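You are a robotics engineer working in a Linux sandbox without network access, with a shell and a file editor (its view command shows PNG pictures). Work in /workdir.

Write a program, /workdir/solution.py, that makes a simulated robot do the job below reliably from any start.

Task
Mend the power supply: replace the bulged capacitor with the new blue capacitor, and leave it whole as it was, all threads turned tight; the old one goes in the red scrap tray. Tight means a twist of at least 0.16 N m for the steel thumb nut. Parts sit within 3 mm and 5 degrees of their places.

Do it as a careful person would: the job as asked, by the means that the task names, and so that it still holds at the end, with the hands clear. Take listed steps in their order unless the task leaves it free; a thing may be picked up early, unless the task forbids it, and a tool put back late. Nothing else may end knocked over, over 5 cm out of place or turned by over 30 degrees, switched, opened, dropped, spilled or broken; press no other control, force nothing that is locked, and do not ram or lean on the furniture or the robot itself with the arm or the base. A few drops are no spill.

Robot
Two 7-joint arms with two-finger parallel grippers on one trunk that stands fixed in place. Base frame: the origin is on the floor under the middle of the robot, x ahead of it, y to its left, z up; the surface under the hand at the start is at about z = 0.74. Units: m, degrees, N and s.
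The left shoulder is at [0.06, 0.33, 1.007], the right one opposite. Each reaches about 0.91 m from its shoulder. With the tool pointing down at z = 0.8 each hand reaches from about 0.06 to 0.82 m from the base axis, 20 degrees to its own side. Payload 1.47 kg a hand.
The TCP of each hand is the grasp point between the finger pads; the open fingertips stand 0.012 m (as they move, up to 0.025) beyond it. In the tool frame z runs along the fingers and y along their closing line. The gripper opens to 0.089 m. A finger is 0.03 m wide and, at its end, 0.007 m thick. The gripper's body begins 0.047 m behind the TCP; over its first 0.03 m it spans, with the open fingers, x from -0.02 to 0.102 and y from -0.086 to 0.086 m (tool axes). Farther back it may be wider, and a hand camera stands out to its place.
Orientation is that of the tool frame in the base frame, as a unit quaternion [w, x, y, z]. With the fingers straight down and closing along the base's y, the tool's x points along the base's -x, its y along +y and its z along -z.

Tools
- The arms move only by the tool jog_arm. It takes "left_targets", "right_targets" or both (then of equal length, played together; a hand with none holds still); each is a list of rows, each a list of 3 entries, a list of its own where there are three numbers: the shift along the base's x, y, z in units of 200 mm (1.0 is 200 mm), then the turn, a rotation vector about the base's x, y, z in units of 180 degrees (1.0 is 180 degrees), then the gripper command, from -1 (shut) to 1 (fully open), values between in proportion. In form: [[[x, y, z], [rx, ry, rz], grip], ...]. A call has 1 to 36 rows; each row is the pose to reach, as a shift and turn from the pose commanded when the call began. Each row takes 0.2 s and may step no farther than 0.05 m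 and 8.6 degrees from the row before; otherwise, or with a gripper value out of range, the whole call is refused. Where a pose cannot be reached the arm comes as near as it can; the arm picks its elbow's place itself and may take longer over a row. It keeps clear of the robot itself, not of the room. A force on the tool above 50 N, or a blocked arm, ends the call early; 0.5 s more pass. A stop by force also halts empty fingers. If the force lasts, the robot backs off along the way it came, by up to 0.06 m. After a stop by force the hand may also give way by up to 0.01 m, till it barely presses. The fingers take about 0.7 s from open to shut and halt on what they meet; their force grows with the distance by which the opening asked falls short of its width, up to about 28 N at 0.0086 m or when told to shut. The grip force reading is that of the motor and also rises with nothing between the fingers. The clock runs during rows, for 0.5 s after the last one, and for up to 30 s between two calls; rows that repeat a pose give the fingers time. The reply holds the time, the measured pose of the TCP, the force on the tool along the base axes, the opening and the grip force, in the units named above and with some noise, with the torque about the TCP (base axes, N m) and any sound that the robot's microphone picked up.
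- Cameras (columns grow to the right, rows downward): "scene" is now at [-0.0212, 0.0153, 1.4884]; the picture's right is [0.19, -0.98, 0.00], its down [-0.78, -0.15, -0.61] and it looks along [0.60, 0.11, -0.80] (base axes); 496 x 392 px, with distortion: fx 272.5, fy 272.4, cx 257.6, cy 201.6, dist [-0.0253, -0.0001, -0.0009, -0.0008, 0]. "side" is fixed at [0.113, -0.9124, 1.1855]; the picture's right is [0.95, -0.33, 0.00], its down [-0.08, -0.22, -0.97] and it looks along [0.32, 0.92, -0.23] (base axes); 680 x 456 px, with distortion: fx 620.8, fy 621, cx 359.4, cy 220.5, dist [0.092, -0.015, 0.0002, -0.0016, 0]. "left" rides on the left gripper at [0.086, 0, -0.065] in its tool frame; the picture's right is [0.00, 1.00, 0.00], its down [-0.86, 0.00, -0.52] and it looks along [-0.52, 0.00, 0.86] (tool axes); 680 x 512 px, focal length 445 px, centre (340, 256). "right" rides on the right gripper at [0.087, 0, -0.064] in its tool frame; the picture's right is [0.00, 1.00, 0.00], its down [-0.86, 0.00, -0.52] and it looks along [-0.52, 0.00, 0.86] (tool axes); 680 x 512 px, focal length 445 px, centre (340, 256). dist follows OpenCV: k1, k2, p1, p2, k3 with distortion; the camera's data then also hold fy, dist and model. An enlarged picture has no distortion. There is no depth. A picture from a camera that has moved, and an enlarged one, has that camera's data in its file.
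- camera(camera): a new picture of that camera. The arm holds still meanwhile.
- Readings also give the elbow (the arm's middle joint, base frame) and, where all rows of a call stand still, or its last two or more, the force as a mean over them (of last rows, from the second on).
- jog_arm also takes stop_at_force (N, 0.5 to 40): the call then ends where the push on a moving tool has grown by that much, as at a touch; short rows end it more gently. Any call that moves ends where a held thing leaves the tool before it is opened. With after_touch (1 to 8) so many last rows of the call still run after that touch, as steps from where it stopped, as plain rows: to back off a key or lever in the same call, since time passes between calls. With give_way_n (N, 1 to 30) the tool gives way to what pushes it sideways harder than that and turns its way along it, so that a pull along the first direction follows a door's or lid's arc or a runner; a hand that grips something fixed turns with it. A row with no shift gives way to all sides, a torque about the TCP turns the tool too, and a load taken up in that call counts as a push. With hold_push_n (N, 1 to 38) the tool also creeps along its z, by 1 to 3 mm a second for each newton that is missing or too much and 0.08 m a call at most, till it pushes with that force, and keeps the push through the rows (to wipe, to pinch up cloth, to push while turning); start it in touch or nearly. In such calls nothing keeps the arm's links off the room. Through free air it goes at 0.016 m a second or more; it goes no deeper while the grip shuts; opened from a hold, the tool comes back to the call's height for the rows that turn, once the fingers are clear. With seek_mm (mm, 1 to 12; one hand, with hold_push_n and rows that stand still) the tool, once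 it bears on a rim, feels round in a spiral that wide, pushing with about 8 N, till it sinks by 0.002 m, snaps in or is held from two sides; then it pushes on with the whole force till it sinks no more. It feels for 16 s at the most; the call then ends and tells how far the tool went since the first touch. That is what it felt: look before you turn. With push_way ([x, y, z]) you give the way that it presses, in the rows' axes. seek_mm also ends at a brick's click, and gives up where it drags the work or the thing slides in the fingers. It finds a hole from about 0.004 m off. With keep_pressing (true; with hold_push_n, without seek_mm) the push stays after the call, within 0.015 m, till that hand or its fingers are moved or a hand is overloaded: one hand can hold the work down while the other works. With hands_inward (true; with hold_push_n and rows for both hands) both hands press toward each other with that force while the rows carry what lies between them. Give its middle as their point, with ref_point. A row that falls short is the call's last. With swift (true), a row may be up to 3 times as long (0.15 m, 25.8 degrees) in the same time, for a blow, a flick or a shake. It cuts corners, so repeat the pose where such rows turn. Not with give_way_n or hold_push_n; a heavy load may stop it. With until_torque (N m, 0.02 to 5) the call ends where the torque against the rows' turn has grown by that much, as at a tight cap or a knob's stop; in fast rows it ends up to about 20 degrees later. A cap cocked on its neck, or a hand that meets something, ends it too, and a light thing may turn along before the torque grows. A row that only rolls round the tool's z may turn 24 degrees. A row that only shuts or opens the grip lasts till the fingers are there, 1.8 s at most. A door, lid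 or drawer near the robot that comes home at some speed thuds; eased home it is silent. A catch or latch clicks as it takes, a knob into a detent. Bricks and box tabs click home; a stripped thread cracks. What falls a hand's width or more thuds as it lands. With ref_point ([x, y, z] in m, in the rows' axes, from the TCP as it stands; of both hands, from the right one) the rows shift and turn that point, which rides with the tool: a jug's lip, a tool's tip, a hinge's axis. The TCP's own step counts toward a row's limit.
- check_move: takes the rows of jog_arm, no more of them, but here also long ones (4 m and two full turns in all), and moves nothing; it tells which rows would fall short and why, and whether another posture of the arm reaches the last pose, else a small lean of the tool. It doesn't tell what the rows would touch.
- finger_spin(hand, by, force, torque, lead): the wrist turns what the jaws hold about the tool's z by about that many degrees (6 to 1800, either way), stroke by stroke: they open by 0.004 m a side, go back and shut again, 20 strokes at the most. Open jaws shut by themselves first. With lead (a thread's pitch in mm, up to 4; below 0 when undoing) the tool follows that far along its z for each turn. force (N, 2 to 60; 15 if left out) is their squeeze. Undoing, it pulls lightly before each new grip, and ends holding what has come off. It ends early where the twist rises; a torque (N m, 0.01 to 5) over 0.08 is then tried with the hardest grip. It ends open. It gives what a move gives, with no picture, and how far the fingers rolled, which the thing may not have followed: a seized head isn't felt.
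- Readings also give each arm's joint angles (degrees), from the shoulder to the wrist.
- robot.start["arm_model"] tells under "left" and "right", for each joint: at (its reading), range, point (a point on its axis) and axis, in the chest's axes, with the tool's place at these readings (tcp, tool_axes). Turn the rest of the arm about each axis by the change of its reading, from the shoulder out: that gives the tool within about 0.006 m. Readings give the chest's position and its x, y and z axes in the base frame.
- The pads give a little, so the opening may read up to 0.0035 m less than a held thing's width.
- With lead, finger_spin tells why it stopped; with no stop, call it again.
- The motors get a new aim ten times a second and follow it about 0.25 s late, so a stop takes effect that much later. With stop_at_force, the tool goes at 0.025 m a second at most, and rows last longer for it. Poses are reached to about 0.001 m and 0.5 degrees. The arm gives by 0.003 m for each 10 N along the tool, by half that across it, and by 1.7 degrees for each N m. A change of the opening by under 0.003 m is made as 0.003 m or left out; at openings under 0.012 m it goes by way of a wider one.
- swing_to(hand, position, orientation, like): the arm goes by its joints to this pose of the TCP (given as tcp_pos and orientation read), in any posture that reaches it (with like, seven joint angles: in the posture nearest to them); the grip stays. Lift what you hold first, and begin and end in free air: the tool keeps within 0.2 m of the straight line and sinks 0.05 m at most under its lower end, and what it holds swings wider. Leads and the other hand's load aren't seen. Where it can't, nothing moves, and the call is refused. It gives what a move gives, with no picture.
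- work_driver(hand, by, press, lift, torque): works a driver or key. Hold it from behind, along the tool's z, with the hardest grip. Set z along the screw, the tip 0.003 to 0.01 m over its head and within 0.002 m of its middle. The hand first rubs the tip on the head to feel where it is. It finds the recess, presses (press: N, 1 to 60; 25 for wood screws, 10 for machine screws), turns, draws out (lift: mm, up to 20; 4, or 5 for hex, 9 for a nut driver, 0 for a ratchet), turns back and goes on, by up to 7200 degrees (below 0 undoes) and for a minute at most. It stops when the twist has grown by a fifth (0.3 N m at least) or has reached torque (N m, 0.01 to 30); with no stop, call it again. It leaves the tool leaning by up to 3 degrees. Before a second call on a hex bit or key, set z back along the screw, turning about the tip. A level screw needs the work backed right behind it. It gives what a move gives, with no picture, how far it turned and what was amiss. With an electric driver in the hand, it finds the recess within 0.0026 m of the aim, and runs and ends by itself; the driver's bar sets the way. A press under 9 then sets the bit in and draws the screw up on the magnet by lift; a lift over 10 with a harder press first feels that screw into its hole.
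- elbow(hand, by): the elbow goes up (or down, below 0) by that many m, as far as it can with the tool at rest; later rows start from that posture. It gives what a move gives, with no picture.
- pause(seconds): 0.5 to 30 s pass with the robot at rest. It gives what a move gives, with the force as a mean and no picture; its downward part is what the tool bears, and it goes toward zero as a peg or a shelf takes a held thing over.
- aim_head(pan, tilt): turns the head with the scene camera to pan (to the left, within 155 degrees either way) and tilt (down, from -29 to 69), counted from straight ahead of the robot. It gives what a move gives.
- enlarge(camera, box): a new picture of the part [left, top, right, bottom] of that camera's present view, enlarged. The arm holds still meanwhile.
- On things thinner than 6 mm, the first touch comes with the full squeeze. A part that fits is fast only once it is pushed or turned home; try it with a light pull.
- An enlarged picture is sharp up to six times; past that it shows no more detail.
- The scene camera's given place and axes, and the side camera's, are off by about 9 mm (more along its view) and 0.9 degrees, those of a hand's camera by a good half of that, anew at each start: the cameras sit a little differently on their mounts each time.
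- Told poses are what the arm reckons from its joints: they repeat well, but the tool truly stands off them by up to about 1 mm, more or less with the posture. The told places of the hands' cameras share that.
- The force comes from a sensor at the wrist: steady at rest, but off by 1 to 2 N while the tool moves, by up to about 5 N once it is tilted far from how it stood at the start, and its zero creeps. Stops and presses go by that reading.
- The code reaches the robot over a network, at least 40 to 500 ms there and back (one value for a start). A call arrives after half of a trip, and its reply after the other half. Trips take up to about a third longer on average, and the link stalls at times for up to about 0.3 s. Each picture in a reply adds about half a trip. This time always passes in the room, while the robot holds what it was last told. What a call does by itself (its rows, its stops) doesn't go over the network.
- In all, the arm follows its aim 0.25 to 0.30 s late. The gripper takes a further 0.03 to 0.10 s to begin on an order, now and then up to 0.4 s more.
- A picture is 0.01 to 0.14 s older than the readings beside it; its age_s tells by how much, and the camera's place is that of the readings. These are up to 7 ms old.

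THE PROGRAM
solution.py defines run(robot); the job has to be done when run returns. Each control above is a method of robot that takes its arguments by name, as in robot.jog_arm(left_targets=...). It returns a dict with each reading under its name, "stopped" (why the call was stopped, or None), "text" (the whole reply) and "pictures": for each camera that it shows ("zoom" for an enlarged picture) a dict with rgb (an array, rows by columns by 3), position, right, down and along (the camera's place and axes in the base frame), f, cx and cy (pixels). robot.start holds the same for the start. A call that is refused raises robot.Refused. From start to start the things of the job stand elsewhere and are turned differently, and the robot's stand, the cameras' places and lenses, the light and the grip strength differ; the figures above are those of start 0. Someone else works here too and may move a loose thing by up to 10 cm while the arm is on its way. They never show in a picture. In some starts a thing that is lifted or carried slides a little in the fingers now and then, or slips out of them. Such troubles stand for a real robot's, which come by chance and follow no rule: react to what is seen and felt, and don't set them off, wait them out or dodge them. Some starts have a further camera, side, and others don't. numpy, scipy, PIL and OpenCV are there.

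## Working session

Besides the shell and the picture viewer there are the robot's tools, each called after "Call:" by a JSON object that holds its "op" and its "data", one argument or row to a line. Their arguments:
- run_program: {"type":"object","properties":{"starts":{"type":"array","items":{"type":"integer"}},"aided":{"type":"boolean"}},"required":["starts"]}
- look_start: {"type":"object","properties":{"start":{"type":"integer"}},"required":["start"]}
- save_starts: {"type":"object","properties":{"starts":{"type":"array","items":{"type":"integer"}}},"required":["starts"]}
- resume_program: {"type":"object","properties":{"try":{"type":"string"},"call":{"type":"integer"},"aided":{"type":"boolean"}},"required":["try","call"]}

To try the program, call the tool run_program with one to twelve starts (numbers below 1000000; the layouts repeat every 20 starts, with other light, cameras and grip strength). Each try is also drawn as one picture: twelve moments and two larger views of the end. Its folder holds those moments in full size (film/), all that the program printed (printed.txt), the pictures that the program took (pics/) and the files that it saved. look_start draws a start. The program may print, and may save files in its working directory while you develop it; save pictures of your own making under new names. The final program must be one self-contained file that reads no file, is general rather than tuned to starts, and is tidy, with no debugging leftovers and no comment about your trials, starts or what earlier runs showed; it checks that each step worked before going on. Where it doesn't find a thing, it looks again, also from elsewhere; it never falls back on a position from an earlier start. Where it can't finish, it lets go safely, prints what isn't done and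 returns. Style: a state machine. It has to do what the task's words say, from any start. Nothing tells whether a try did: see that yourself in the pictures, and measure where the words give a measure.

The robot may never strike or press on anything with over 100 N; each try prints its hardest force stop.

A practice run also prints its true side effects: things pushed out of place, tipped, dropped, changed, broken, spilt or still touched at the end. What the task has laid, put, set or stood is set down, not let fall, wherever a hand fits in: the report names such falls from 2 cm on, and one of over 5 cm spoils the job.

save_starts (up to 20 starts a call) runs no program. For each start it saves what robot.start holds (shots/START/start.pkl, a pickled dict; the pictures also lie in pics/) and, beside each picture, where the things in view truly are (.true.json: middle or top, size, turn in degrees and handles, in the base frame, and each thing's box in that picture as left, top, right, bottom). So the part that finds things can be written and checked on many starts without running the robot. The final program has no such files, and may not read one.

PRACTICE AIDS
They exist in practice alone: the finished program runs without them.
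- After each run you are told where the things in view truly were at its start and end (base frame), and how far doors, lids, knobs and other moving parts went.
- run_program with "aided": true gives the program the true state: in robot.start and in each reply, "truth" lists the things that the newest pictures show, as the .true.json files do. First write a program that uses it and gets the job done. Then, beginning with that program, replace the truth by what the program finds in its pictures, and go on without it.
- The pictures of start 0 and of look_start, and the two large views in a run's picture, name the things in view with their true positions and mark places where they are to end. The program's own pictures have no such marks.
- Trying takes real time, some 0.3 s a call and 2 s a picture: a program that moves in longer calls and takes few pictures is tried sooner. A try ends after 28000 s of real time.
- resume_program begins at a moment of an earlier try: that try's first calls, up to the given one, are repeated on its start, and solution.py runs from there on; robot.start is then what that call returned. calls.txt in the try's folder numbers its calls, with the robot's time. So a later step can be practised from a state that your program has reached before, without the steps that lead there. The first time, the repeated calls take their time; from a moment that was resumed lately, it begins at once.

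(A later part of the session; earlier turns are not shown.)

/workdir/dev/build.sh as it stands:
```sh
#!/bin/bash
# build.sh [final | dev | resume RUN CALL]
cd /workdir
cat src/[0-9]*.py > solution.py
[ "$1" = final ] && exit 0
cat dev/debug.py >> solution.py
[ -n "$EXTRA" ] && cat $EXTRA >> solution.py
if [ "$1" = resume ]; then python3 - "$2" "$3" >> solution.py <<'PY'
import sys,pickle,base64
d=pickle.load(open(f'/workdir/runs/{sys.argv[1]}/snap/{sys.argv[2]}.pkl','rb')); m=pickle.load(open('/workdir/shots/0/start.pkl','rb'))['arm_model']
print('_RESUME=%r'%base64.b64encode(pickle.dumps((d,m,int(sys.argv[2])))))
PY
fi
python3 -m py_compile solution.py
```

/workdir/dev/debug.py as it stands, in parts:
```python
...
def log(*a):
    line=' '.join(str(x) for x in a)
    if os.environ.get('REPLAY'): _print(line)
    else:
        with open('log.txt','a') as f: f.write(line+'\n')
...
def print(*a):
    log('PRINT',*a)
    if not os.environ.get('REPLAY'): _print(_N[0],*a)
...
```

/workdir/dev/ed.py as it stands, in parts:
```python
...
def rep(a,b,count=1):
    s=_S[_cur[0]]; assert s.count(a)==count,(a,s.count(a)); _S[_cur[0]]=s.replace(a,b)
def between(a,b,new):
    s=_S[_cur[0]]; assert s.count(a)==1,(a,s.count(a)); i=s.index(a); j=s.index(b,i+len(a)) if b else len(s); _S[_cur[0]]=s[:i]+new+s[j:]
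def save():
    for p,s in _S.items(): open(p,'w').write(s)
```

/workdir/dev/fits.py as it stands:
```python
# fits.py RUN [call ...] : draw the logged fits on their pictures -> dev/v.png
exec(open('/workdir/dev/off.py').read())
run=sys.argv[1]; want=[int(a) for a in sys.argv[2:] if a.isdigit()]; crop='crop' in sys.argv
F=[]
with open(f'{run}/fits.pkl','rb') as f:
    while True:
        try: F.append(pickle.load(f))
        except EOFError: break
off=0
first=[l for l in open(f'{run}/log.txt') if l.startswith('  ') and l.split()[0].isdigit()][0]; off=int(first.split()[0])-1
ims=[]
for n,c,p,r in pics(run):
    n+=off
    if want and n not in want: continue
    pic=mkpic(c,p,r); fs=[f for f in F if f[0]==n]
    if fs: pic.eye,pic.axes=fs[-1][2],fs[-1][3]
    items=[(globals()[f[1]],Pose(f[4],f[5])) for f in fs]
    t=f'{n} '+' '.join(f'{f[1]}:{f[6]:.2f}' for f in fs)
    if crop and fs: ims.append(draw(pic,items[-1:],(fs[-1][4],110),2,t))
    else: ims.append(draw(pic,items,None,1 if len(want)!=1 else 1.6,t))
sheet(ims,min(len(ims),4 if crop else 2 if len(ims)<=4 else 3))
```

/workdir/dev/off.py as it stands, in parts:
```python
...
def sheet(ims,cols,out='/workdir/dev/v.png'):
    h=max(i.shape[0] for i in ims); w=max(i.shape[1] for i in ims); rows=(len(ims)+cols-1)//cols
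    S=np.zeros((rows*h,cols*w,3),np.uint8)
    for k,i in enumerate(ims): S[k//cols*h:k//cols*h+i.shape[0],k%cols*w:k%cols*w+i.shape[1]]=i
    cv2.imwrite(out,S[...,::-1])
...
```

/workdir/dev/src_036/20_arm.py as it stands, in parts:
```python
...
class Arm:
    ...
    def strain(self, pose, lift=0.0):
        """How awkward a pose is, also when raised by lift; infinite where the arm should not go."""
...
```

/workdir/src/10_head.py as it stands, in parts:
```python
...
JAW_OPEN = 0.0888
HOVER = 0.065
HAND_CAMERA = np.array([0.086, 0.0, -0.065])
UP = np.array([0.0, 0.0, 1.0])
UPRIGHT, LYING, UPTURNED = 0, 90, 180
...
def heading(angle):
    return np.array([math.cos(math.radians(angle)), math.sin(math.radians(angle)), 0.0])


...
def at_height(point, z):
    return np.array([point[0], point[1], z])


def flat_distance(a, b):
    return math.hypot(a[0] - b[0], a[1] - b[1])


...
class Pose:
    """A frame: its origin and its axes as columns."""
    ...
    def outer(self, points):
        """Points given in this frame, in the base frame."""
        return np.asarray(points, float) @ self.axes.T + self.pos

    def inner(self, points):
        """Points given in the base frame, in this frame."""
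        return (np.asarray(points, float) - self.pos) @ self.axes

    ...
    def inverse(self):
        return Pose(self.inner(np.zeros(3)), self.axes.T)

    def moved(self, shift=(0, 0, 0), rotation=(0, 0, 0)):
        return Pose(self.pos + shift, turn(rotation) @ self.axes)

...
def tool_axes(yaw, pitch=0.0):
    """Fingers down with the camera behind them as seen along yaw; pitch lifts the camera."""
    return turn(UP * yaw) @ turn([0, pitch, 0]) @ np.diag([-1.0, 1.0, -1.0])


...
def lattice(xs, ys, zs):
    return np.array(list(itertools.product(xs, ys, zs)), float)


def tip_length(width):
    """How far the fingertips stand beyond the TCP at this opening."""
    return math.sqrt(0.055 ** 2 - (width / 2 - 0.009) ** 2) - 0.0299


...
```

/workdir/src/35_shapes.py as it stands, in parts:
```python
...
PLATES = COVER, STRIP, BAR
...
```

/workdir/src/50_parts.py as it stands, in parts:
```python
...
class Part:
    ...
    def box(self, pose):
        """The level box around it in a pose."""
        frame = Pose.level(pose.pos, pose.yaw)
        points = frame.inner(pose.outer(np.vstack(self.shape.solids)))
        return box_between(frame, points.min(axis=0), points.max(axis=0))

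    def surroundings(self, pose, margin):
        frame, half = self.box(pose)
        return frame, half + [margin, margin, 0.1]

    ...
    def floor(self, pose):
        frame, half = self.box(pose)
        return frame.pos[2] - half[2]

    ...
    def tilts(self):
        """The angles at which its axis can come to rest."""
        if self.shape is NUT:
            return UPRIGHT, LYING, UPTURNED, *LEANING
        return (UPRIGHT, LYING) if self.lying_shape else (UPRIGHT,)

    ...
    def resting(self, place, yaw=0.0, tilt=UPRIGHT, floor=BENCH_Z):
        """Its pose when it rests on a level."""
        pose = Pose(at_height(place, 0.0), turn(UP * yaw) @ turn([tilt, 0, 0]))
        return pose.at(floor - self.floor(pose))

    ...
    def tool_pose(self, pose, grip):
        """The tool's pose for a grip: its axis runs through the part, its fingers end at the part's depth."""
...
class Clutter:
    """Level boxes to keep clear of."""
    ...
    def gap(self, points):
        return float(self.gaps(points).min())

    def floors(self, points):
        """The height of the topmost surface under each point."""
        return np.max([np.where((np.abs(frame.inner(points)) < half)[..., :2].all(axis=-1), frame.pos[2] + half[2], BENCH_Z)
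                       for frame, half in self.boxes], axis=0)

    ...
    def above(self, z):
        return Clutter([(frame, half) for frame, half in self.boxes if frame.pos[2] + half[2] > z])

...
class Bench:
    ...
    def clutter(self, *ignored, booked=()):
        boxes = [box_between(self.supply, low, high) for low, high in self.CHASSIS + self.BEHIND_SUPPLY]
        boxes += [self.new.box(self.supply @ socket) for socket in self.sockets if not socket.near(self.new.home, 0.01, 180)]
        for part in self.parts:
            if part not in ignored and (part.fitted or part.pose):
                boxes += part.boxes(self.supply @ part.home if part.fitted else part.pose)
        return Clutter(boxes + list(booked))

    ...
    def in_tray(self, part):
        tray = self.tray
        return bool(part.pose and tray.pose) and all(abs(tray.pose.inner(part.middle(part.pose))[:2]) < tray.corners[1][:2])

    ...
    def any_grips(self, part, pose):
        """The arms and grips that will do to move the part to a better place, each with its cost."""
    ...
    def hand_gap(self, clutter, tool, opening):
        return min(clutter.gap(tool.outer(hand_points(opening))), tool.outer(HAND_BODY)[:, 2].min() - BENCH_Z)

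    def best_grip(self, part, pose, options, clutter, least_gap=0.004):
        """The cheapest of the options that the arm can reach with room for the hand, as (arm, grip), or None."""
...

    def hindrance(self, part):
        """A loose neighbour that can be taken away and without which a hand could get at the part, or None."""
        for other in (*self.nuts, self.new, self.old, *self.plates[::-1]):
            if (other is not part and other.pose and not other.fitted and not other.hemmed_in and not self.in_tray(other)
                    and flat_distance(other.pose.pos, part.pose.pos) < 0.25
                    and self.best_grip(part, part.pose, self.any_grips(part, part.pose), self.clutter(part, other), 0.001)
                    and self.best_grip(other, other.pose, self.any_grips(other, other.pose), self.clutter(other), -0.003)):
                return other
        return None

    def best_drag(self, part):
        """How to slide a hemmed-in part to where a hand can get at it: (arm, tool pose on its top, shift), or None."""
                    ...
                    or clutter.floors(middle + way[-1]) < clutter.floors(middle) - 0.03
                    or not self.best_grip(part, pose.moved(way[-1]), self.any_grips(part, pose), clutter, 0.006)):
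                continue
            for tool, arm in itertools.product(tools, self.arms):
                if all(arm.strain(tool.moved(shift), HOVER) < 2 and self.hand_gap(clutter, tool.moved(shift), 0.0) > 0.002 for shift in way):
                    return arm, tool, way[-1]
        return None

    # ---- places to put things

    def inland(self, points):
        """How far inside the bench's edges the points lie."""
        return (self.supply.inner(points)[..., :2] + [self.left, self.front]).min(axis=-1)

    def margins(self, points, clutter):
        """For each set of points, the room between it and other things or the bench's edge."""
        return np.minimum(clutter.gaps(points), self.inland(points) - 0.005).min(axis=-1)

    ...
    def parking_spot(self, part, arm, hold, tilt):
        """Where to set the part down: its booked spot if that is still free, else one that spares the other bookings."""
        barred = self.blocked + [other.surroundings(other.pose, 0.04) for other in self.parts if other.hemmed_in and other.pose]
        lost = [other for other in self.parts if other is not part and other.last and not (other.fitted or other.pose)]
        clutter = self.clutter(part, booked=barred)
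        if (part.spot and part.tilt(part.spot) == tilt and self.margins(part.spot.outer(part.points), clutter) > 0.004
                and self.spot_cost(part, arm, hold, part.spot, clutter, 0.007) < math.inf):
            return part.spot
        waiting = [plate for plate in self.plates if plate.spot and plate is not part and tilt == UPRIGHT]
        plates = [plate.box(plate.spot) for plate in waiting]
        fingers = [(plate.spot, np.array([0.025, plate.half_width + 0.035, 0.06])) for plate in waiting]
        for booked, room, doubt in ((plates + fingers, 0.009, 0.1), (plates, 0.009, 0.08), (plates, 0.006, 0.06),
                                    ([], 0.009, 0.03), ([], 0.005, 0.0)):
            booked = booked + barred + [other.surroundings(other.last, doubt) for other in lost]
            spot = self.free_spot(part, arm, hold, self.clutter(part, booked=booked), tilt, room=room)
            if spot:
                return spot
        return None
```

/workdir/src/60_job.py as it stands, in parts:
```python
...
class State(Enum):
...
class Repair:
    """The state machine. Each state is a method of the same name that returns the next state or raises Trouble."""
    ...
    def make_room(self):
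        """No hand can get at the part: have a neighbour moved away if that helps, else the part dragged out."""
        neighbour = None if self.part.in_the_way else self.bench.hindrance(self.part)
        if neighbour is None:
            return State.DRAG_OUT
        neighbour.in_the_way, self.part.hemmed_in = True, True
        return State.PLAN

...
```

View /workdir/runs/043_start25/film.png

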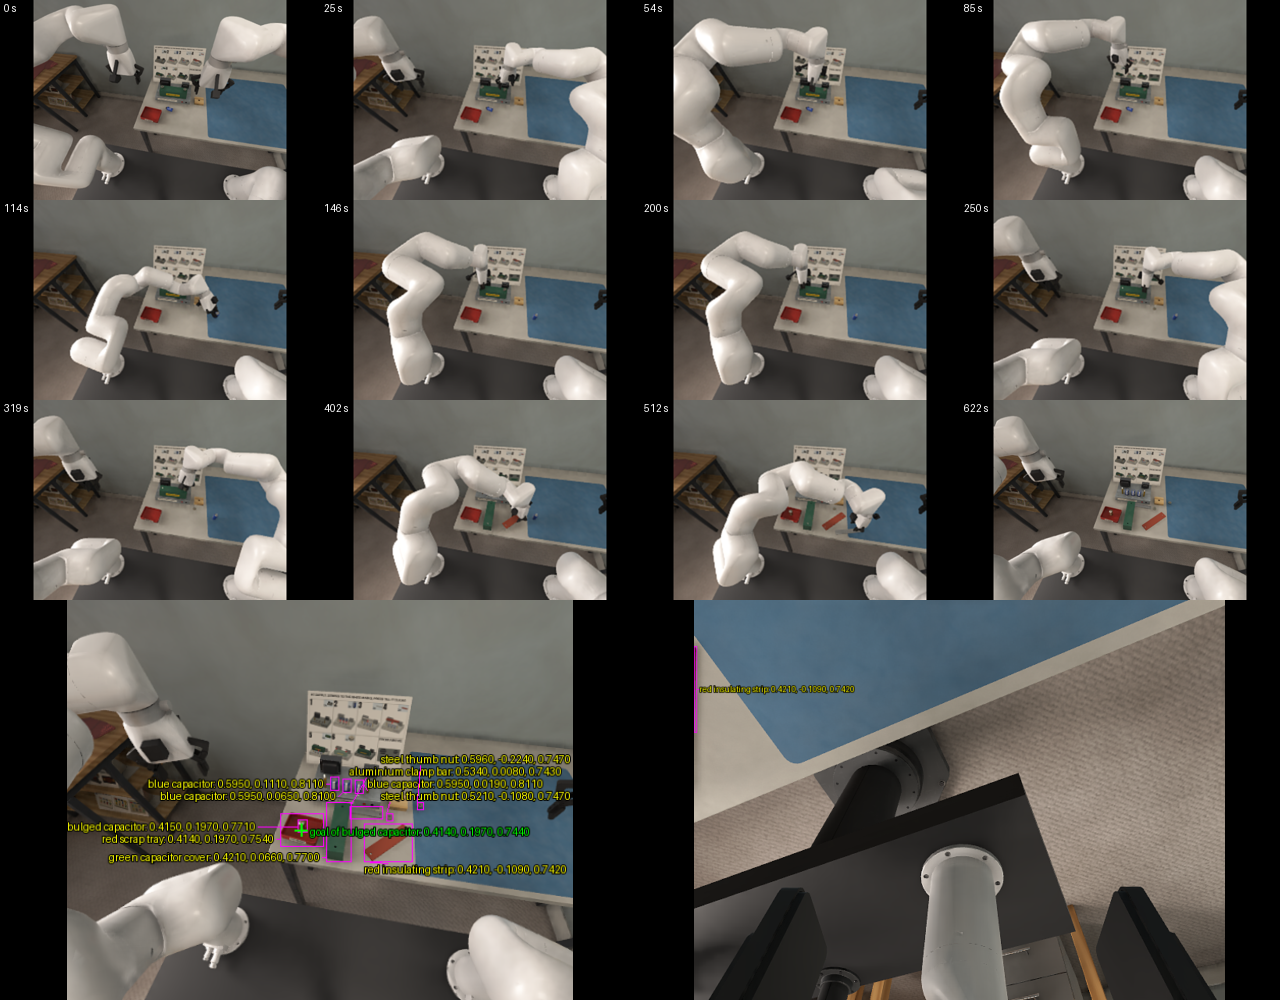

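```bash
cd /workdir && ls runs/043_start25/snap runs/043_start25/pics | tr '\n' ' '; python3 dev/fits.py runs/043_start25 224 228 236 240; cat dev/off.py | head -80; cat dev/t4.py | head -50
```

```text
runs/043_start25/pics: 000_left.json 000_left.png 000_right.json 000_right.png 000_scene.json 000_scene.png 000_side.json 000_side.png 005_scene.json 005_scene.png 006_zoom.json 006_zoom.png 009_right.json 009_right.png 011_right.json 011_right.png 013_right.json 013_right.png 016_right.json 016_right.png 018_right.json 018_right.png 020_right.json 020_right.png 026_left.json 026_left.png 028_left.json 028_left.png 030_left.json 030_left.png 033_left.json 033_left.png 035_left.json 035_left.png 037_left.json 037_left.png 040_left.json 040_left.png 042_left.json 042_left.png 045_left.json 045_left.png 049_right.json 049_right.png 051_right.json 051_right.png 055_left.json 055_left.png 058_left.json 058_left.png 060_left.json 060_left.png 063_left.json 063_left.png 066_left.json 066_left.png 082_left.json 082_left.png 122_right.json 122_right.png 162_left.json 162_left.png 171_left.json 171_left.png 173_left.json 173_left.png 184_left.json 184_left.png 195_left.json 195_left.png 206_left.json 206_left.png 213_left.json 213_left.png 220_left.json 220_left.png 222_left.json 222_left.png 230_left.json 230_left.png 245_left.json 245_left.png 248_left.json 248_left.png 258_left.json 258_left.png 262_right.json 262_right.png 265_left.json 265_left.png 267_left.json 267_left.png 269_left.json 269_left.png 273_left.json 273_left.png 278_right.json 278_right.png 282_left.json 282_left.png 287_right.json 287_right.png 291_left.json 291_left.png  runs/043_start25/snap: 126.pkl 137.pkl 147.pkl 157.pkl 167.pkl 182.pkl 206.pkl 221.pkl 226.pkl 229.pkl 232.pkl 237.pkl 241.pkl 245.pkl 31.pkl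 49.pkl 63.pkl 92.pkl # offline helpers
import sys,glob,json,pickle,os,time
import numpy as np, cv2
_src=''.join(open(f).read() for f in sorted(glob.glob('/workdir/src/[0-9]*.py')))
exec(compile(_src,'sol','exec'),globals())
np.set_printoptions(precision=4,suppress=True,linewidth=170)
def recs(run):
    R=[]
    with open(f'{run}/rec.pkl','rb') as f:
        while True:
            try: R.append(pickle.load(f))
            except EOFError: break
    return R
def pics(run):
    "list of (call number, camera, data, reply)"
    out=[]; last=None
    files=[f for f in sorted(glob.glob(f'{run}/pics/*.png')) if not os.path.basename(f).startswith('000')]
    R=recs(run); total=sum(len(r['pictures']) for _,_,r in R); files=files[max(len(files)-total,0):]
    for i,(n,kw,r) in enumerate(R):
        if 'left_tcp_pos' in r: last=r
        for c,p in r['pictures'].items():
            f=files[len(out):len(out)+1]; assert not f or f[0].endswith(c+'.png')
            if f:
                p=dict(p); p['rgb']=cv2.imread(f[0])[...,::-1]; out.append((i+1,c,p,dict(last,truth=r.get('truth'))))
    return out
def toolpose(r,side): return Pose(np.array(r[side+'_tcp_pos']),Rotation.from_quat(np.roll(r[side+'_orientation'],-1)).as_matrix())
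def mkpic(c,p,r,mount=np.zeros(6)):
    if c in('left','right'):
        T=toolpose(r,c); w=r[c+'_gripper_width']
        return Picture(p,mount,[T.outer(finger_points(w,s)) for s in(1,-1)])
    return Picture(p,mount)
def draw(pic,items,crop=None,scale=1,text=''):
    im=np.ascontiguousarray(pic.data['rgb']).copy()
    im=(im*(0.6+0.4*pic.clear[...,None])).astype(np.uint8)
    o=np.zeros(2)
    if crop is not None:
        c=pic.project(crop[0]); h=crop[1]; o=np.round(c-h)
        im=cv2.warpAffine(im,np.float32([[1,0,-o[0]],[0,1,-o[1]]]),(2*h,2*h))
    im=cv2.resize(im,None,fx=scale,fy=scale,interpolation=cv2.INTER_CUBIC)
    for sh,pose in items:
        pts,_=sh.edges(pose,pic.eye,0.002)
        for u,v in (pic.project(pose.outer(pts))-o+0.5)*scale-0.5:
            if abs(u)<5000 and abs(v)<5000: cv2.circle(im,(int(u*16),int(v*16)),12,(255,0,255),-1,cv2.LINE_AA,4)
    cv2.putText(im,text,(2,12),0,0.42,(0,0,0),3); cv2.putText(im,text,(2,12),0,0.42,(255,255,0),1)
    return im
def sheet(ims,cols,out='/workdir/dev/v.png'):
    h=max(i.shape[0] for i in ims); w=max(i.shape[1] for i in ims); rows=(len(ims)+cols-1)//cols
    S=np.zeros((rows*h,cols*w,3),np.uint8)
    for k,i in enumerate(ims): S[k//cols*h:k//cols*h+i.shape[0],k%cols*w:k%cols*w+i.shape[1]]=i
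    cv2.imwrite(out,S[...,::-1])
def tr(r,key): return [x for x in (r.get('truth') or []) if key in x['name'] and 'centre' in x]
def mounts(run):
    f=sorted(glob.glob(f'{run}/snap/*.pkl'),key=lambda s:int(os.path.basename(s)[:-4]))
    d=pickle.load(open(f[-1],'rb')); return {'left':d['arms'][0][1],'right':d['arms'][1][1]},d
def offset(run):
    return int([l for l in open(f'{run}/log.txt') if l.startswith('  ') and l.split()[0].isdigit()][0].split()[0])-1
def cpics(run):
    M,_=mounts(run); o=offset(run)
    return {n+o:(mkpic(c,p,r,M.get(c,np.zeros(6))),r,c) for n,c,p,r in pics(run)}
# offline planning on all layouts from truth
from off import *
from rect import truth
class R: pass
def world(s):
    r=R(); r.start=pickle.load(open(f'/workdir/shots/{s}/start.pkl','rb')); L=Link(r); arms=[Arm(L,'left'),Arm(L,'right')]
    B=Bench(arms); T=truth(s); c=T['green capacitor cover']
    B.supply=Pose.level(at_height(c['centre'],0),c['yaw']); B.front,B.left=0.303,0.233
    for a in arms: a.supply=B.supply
    B.tray.pose=B.tray.resting(T['red scrap tray']['centre'],T['red scrap tray']['yaw'])
    b=T.get('small plywood block') or {2:{'centre':[0.777,-0.131,0],'yaw':-59},12:{'centre':B.supply.outer([.205,.005,0]),'yaw':-45}}[s]
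    B.block.pose=B.block.resting(b['centre'],b['yaw'])
    k=T['blue capacitor']; B.new.pose=B.new.resting(np.array(k['centre'])-0.027*heading(k['yaw']),k['yaw']-90,True)
    return B
def plot(B,hands,text):
    im=np.full((330,430,3),90,np.uint8)
    def px(P): q=B.supply.inner(P); return np.int32(np.stack([(q[...,0]+.27)*550,(.24-q[...,1])*550],-1))
    cv2.rectangle(im,tuple(px(B.supply.outer([-B.left,-B.front,0])).tolist()),(430,0),(200,200,190),-1)
    for f,h in B.clutter().boxes:
        P=f.outer(lattice((-1,1),(-1,1),(-1,1))*h); cv2.polylines(im,[cv2.convexHull(px(P))],True,(0,0,0),1)
    for pts,col in hands:
        for p in px(pts): cv2.circle(im,tuple(p.tolist()),1,col,-1)
    cv2.putText(im,text,(2,12),0,0.42,(255,255,0),1); return im
if __name__=='__main__':
  ims=[]
  for s in ([int(a) for a in sys.argv[1:]] or range(20)):
    B=world(s); t0=time.time(); hands=[]; txt=f'{s}:'
    for p in B.nuts+B.plates+[B.new]: B.assign(p)
    txt+=' '.join(f'{p.arm.side[0]}{p.pitch or ""}' for p in B.nuts+B.plates+[B.new])
    cap=B.new; log=''; B.book_spots(); log+=f' book {time.time()-t0:.1f}s'
    for it in range(3):
        if not cap.lies(cap.pose): break
        g=B.best_grip(cap,cap.pose,B.useful_grips(cap,cap.pose),B.clutter(cap)); ly=g is None
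        if ly: g=B.best_grip(cap,cap.pose,B.any_grips(cap,cap.pose),B.clutter(cap),-0.01)
        if g is None: log+=' NOGRIP'; break
        tool=cap.tool_pose(cap.pose,g[1]); op=cap.width(cap.pose,g[1])+2*g[1].play; hold=cap.pose.inverse()@tool
        log+=f' [{g[0].side} {g[1].yaw} {g[1].pitch} {g[1].slide} {g[1].play} gap {B.hand_gap(B.clutter(cap),tool,op)*1000:.0f}]'
        hands.append((tool.outer(hand_points(op))[:-12],(255,0,0)))
        spot=B.parking_spot(cap,g[0],hold,ly)
        if spot is None: log+=' NOSPOT'; break
        cap.pose=spot; hands.append(((spot@hold).outer(hand_points(op))[:-12],(0,0,255)))
    for p in B.nuts+B.plates:
        grip=min(B.home_grips(p),key=lambda o:o[0])[1]; home=B.home(p); hold=home.inverse()@p.tool_pose(home,grip); p.fitted=False
        spot=B.parking_spot(p,p.arm,hold,False); log+='' if p.spot in(None,spot) else ' rebooked'; p.spot=None
        if spot is None: log+=' NOSPOT '+p.name; continue
        p.pose=spot; hands.append(((spot@hold).outer(hand_points(p.width(spot,grip)+.014))[:66],(0,130,0)))
    g=B.best_grip(cap,cap.pose,B.useful_grips(cap,cap.pose),B.clutter(cap))
    print(txt,log,'capgrip',g and g[1].yaw,round(time.time()-t0,1),flush=True)
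    ims.append(plot(B,hands,txt))
  sheet(ims,4)
```

View /workdir/dev/v.png

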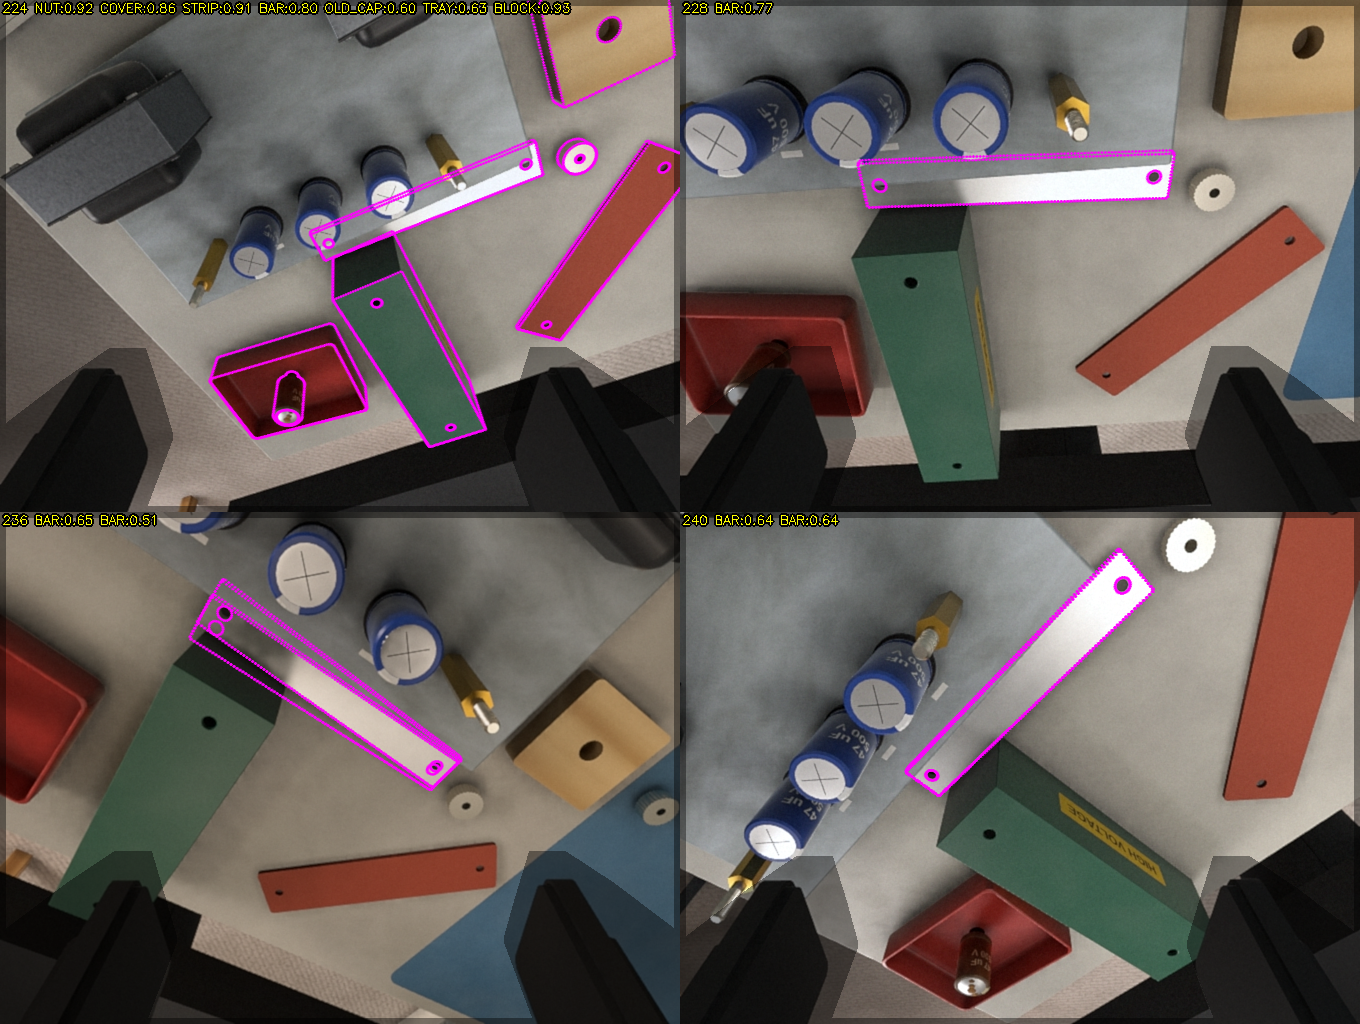

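```bash
cd /workdir && cat dev/ed.py && cat dev/x_drop.py dev/stress.sh && ls runs | tail -30
```

```text
# tiny editor: from ed import *; f('60'); rep(a,b); between(a,b,new); save()
import glob
_S={}; _cur=[None]
def f(n):
    p=glob.glob(f'/workdir/src/{n}*.py')[0] if n[0].isdigit() else '/workdir/'+n; _cur[0]=p; _S.setdefault(p,open(p).read())
def rep(a,b,count=1):
    s=_S[_cur[0]]; assert s.count(a)==count,(a,s.count(a)); _S[_cur[0]]=s.replace(a,b)
def between(a,b,new):
    s=_S[_cur[0]]; assert s.count(a)==1,(a,s.count(a)); i=s.index(a); j=s.index(b,i+len(a)) if b else len(s); _S[_cur[0]]=s[:i]+new+s[j:]
def save():
    for p,s in _S.items(): open(p,'w').write(s)

# stress test: drop the held part at random points of its carry; the program has to recover
import random
_rng=random.Random(os.urandom(8))
_DROP=dict(__DROP__)   # part-name fragment -> how many drops
_travel0=Repair.travel
def _travel(J,goal,opening=None):
    key=J.hold and J.part and next((k for k,n in _DROP.items() if k in J.part.name and n>0),None)
    arm=J.arm
    if not key or flat_distance(arm.aim.pos,goal.pos)<.06 or (J.part.pose and J.part.shape in PLATES and J.part.askew(J.part.pose) and _rng.random()<.7): return _travel0(J,goal,opening)
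    got=[]; arm.follow=lambda path,**k: got.append(path)
    try: _travel0(J,goal)
    except Trouble: pass
    del arm.follow
    path=got[0]; S=J.bench.supply
    ok=[i for i,p in enumerate(path[:33]) if abs(S.inner(p.pos)[0])<.17 and -.09<S.inner(p.pos)[1]<.17 and flat_distance(p.pos,arm.aim.pos)>.015]
    if not ok: return _travel0(J,goal,opening)
    _DROP[key]-=1; k=_rng.choice(ok); o=arm.aim; rows=[]; path=path+[path[-1]]*3
    for i,p in enumerate(path[:k+3]):
        rows.append([((p.pos-o.pos)/.2).tolist(),(turn_between(o.axes,p.axes)/180).tolist(),-1 if i<k+1 else 2*(arm.width+.007)/JAW_OPEN-1])
    J.link.call('jog_arm',**{arm.side+'_targets':rows}); arm.opening=arm.width; arm.load_width=None; arm.reckon(arm.pose,True)
    t=[x for x in J.link.call('camera',camera='scene').get('truth',[]) if J.part.name.split()[-1] in x['name'] and 'centre' in x]
    t=min(t,key=lambda x:flat_distance(x['centre'],path[k].pos)) if t else None
    _print(_N[0],'DROP',J.part.name,t and (S.inner(t['centre']).round(3),round(wrap(t['yaw']-S.yaw)),t['tilt']))
    raise Trouble('')
Repair.travel=_travel; Repair.MOST_TROUBLES=9; Repair.MOST_SEARCHES=1; Repair.MOST_VISITS=30
_STOP=__STOP__
_plan0=Repair.plan
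def _plan(J):
    s=_plan0(J)
    return State.DONE if s.name in _STOP and not any(_DROP.values()) or J.bench.plates[0].fitted and J.bench.new.fitted and 'NUTS' not in _STOP else s
Repair.plan=_plan
#!/bin/bash
# stress.sh RUN CALL "strip=2,bar=2" "('FIND_OLD',)"
cd /workdir; sed "s/__DROP__/$3/; s/__STOP__/$4/" dev/x_drop.py > dev/x_tmp.py; EXTRA=dev/x_tmp.py dev/build.sh resume $1 $2
032_start13
032_start6
032_start8
032_start9
033_start6
033_start9
034_start14
034_start15
034_start16
034_start17
034_start18
034_start19
034_start2
034_start6
035_start15
036_start20
036_start21
036_start23
037_start15
038_start15
039_start15
040_start15
041_start15
042_start15
043_start22
043_start24
043_start25
043_start26
043_start27
043_start28
```

```bash
cd /workdir && cat > dev/t50.py <<'EOF'
# offline dead ends: random flat drops among the parked things
from off import *
import random, copy
class R: pass
def load(run,call):
    r=R(); r.start=pickle.load(open(f'{run}/start.pkl','rb')); r.Refused=KeyError
    J=Repair(r); d=pickle.load(open(f'{run}/snap/{call}.pkl','rb')); B=J.bench; P=lambda p:p and Pose(*p)
    B.supply=P(d['supply']); B.front=d['front']; B.left=d['left']
    for a,(o,m,s) in zip(J.arms,d['arms']): a.opening,a.mount,a.supply=o,m,P(s)
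    for p,(h,po,sp,f,a,pi,tw) in zip(B.parts,d['parts']): p.home,p.pose,p.spot,p.fitted,p.arm,p.pitch,p.twist=P(h),P(po),P(sp),f,(None if a is None else J.arms[a]),pi,tw
    return J
def snaps(run): return sorted(int(os.path.basename(s)[:-4]) for s in glob.glob(f'{run}/snap/*.pkl'))
def plot(B,text,old=None):
    im=np.full((260,340,3),90,np.uint8)
    def px(P): q=B.supply.inner(P); return np.int32(np.stack([(q[...,0]+.27)*440,(.24-q[...,1])*440],-1))
    cv2.rectangle(im,tuple(px(B.supply.outer([-B.left,-B.front,0])).tolist()),(430,0),(200,200,190),-1)
    for f,h in B.clutter().boxes:
        P=f.outer(lattice((-1,1),(-1,1),(-1,1))*h); cv2.polylines(im,[cv2.convexHull(px(P))],True,(0,0,0),1)
    if old:
        f,h=old; P=f.outer(lattice((-1,1),(-1,1),(-1,1))*h); cv2.polylines(im,[cv2.convexHull(px(P))],True,(255,0,0),1)
    cv2.putText(im,text,(2,12),0,0.42,(255,255,0),1); return im
def chain(J,part):
    B=J.bench; log=[]
    for it in range(8):
        t=next((p for p in B.parts if p.in_the_way),part); J.part=t
        g=B.best_grip(t,t.pose,B.any_grips(t,t.pose),B.clutter(t),-0.003)
        if g:
            if t is part: return True,log
            arm,grip=g; hold=t.pose.inverse()@t.tool_pose(t.pose,grip); t.spot=t.pose; t.in_the_way=t.hemmed_in=False
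            spot=B.parking_spot(t,arm,hold,t.tilt(t.pose))
            if spot is None: log.append('nospot:'+t.name[-5:]); return False,log
            log.append(('move ' if flat_distance(spot.pos,t.pose.pos)>.002 else 'same ')+t.name[-5:]); t.pose=spot; t.spot=None; continue
        s=J.make_room()
        if s is State.DRAG_OUT:
            c=B.best_drag(t)
            if c is None: log.append('nodrag'); return False,log
            t.pose=t.pose.moved(c[2]); log.append('drag')
    return False,log
if __name__=='__main__':
  rng=random.Random(int(sys.argv[1])); N=int(sys.argv[2]); ims=[]; res=Counter()
  runs=[r for r in sorted(glob.glob('/workdir/runs/034_*')+glob.glob('/workdir/runs/04[3-9]_*')) if os.path.exists(r+'/start.pkl')]
  for k in range(N):
    run=rng.choice(runs); name=rng.choice(sys.argv[3].split(','))
    for c in snaps(run)[::-1]:
        J=load(run,c); B=J.bench; part=next(p for p in B.parts if name in p.name and p is not B.old)
        if not part.fitted and part.pose and all(p.pose or p.fitted for p in B.parts): break
    cl=B.clutter(part)
    while True:
        tilt=rng.choice(part.tilts[:2]); yaw=B.supply.yaw+(rng.choice((0,90,180,270))+rng.gauss(0,8) if rng.random()<.6 else rng.uniform(0,360))
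        pose=part.resting(B.supply.outer([rng.uniform(-.2,.25),rng.uniform(-.2,.1),0]),yaw,tilt)
        low,high=part.corners; pts=pose.outer(lattice(*(np.linspace(a,b,n) for a,b,n in zip(low,high,(25 if part in B.plates else 4,5,3)))))
        if -0.001<cl.gap(pts)<0.012 and B.inland(pts).min()>0: break
    part.pose=pose; part.spot=None; old=part.box(pose); t0=time.time(); ok,log=chain(J,part); res[name,ok,len(log)]+=1
    if log: print(k,os.path.basename(run),c,name,ok,log,round(time.time()-t0,1),flush=True)
    if not ok: ims.append(plot(B,f'{k} {name} '+' '.join(log),old))
  print(sorted(res.items()))
  if ims: sheet(ims[:16],4)
EOF
cd dev && time python3 t50.py 1 120 bar,strip,cover,nut,new | tail -50
```

```text
17 043_start22 326 nut False ['nodrag'] 0.5
19 043_start28 198 strip True ['move cover'] 4.6
41 034_start18 193 bar False ['nodrag'] 0.7
60 034_start14 182 bar False ['nodrag'] 2.4
74 043_start27 173 bar False ['nodrag'] 2.3
76 034_start18 275 strip True ['drag'] 1.7
88 034_start17 307 nut True ['drag'] 0.5
100 043_start22 225 strip False ['nodrag'] 0.7
101 034_start2 221 bar False ['nodrag'] 0.4
102 043_start28 174 bar True ['move cover'] 5.0
[(('bar', False, 1), 4), (('bar', True, 0), 17), (('bar', True, 1), 1), (('cover', True, 0), 29), (('new', True, 0), 25), (('nut', False, 1), 1), (('nut', True, 0), 14), (('nut', True, 1), 1), (('strip', False, 1), 1), (('strip', True, 0), 25), (('strip', True, 1), 2)]
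real	0m28.941s
user	0m28.894s
sys	0m0.240s
```

View /workdir/dev/v.png

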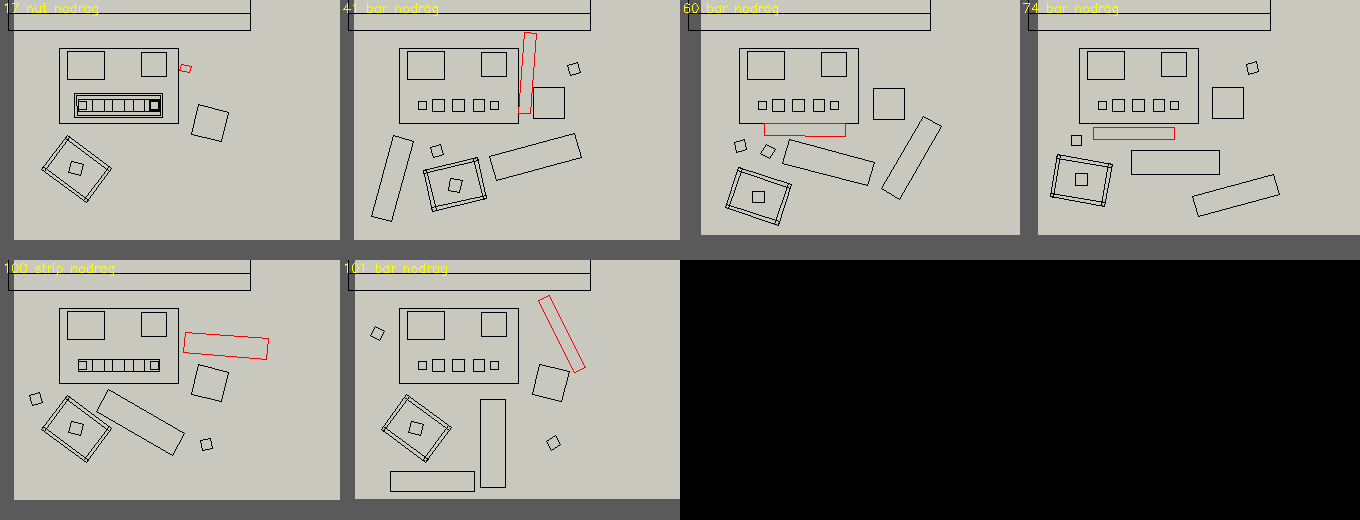

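```bash
cd /workdir && PYTHONPATH=dev python3 - <<'EOF'
from ed import *
f('50')
between('    def hindrance(self, part):','    # ---- places to put things','''    def can_take(self, part, *ignored, least_gap):
        return bool(self.best_grip(part, part.pose, self.any_grips(part, part.pose), self.clutter(part, *ignored), least_gap))

    def hindrance(self, part):
        """The loose neighbour to take away so that a hand can get at the part or drag it out; None if that is no help."""
        place = Clutter([part.box(part.pose)])
        gaps = {other: place.gap(other.pose.outer(other.points)) for other in (*self.nuts, self.new, self.old, *self.plates)
                if other is not part and other.pose and not (other.fitted or other.hemmed_in or self.in_tray(other))}
        near = [other for other in sorted(gaps, key=gaps.get) if gaps[other] < 0.12 and self.can_take(other, least_gap=-0.003)]
        freeing = next((other for other in near if self.can_take(part, other, least_gap=0.001)), None)
        if freeing or self.best_drag(part):
            return freeing
        return next(itertools.chain((other for other in near if self.best_drag(part, other)),
                                    (other for other in near if gaps[other] < ELBOW_ROOM)), None)

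    def best_drag(self, part, *ignored):
        """How to slide a hemmed-in part to where a hand can get at it: (arm, tool pose on its top, shift), or None."""
        pose, clutter = part.pose, self.clutter(part, *ignored)
        around, middle = clutter.above(part.floor(pose) + 0.003), part.middle(pose)
        if part.shape in PLATES:
            tops = pose.outer(lattice((0, 0.03, -0.03, 0.06, -0.06), (0, 0.008, -0.008), (0,)))
        else:
            tops = [pose.pos if part.tilt(pose) == UPRIGHT else at_height(middle, 2 * middle[2] - part.floor(pose))]
        tools = [Pose(top + UP * tip_length(0.0), tool_axes(pose.yaw + yaw)) for top in tops for yaw in (0, 90, 180, 270)]
        tightest = min(self.margins(pose.outer(part.points), around), 0.002) - 0.002
        for distance, angle in itertools.product((0.02, 0.035, 0.05, 0.07, 0.1, 0.14), range(0, 360, 30)):
            way = np.outer(np.linspace(0, distance, 6), heading(pose.yaw + angle))
            if (self.margins(pose.outer(part.points) + way[:, None], around).min() < tightest
                    or clutter.floors(middle + way[-1]) < clutter.floors(middle) - 0.03
                    or not self.best_grip(part, pose.moved(way[-1]), self.any_grips(part, pose), clutter, 0.006)):
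                continue
            for tool, arm in itertools.product(tools, self.arms):
                if all(arm.strain(step, HOVER) < 2 and self.hand_gap(clutter, step, 0.0) > 0.002 for step in map(tool.moved, way)):
                    return arm, tool, way[-1]
        return None

''')
rep('other.surroundings(other.pose, 0.04) for other in self.parts if other.hemmed_in','other.surroundings(other.pose, ELBOW_ROOM) for other in self.parts if other.hemmed_in')
f('10')
rep('HOVER = 0.065\n','HOVER, ELBOW_ROOM = 0.065, 0.05\n')
save()
EOF
cd dev && time python3 t50.py 1 120 bar,strip,cover,nut,new | tail -50; python3 t50.py 2 150 bar,bar,strip | tail -50
```

```text
17 043_start22 326 nut False ['nodrag'] 1.3
19 043_start28 198 strip True ['move cover'] 4.5
41 034_start18 193 bar False ['nodrag'] 2.5
60 034_start14 182 bar True ['move cover', 'drag'] 11.8
74 043_start27 173 bar True ['move cover', 'drag'] 9.2
76 034_start18 275 strip True ['drag'] 3.2
88 034_start17 307 nut True ['drag'] 0.8
100 043_start22 225 strip False ['nodrag'] 1.4
101 034_start2 221 bar False ['nodrag'] 1.1
102 043_start28 174 bar True ['move cover'] 4.1
[(('bar', False, 1), 2), (('bar', True, 0), 17), (('bar', True, 1), 1), (('bar', True, 2), 2), (('cover', True, 0), 29), (('new', True, 0), 25), (('nut', False, 1), 1), (('nut', True, 0), 14), (('nut', True, 1), 1), (('strip', False, 1), 1), (('strip', True, 0), 25), (('strip', True, 1), 2)]
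1 043_start22 209 bar False ['nodrag'] 1.1
6 043_start26 171 bar True ['drag'] 1.4
11 043_start26 171 bar True ['drag'] 1.4
13 034_start2 237 strip False ['nodrag'] 1.7
14 034_start15 176 bar False ['nospot:cover'] 5.5
17 034_start2 221 bar False ['nodrag'] 1.7
18 043_start26 171 bar True ['drag'] 3.8
31 034_start18 193 bar True ['drag'] 1.4
40 043_start27 189 strip False ['nospot:cover'] 7.8
42 034_start19 189 bar True ['move cover'] 2.2
66 034_start2 237 strip False ['nodrag'] 1.9
74 034_start2 221 bar False ['move cover', 'nodrag'] 3.9
75 034_start14 182 bar True ['drag'] 1.1
94 034_start2 237 strip True ['move cover'] 2.4
115 043_start24 186 bar False ['nodrag'] 1.1
120 043_start22 209 bar False ['nodrag'] 1.5
122 043_start22 209 bar False ['nodrag'] 0.6
133 034_start2 221 bar False ['nodrag'] 2.4
134 034_start16 241 bar True ['drag'] 3.4
135 034_start6 165 bar True ['drag'] 1.3
146 034_start16 241 bar True ['drag'] 1.3
[(('bar', False, 1), 7), (('bar', False, 2), 1), (('bar', True, 0), 85), (('bar', True, 1), 9), (('strip', False, 1), 3), (('strip', True, 0), 44), (('strip', True, 1), 1)]
real	0m49.570s
user	0m49.498s
sys	0m0.248s
```

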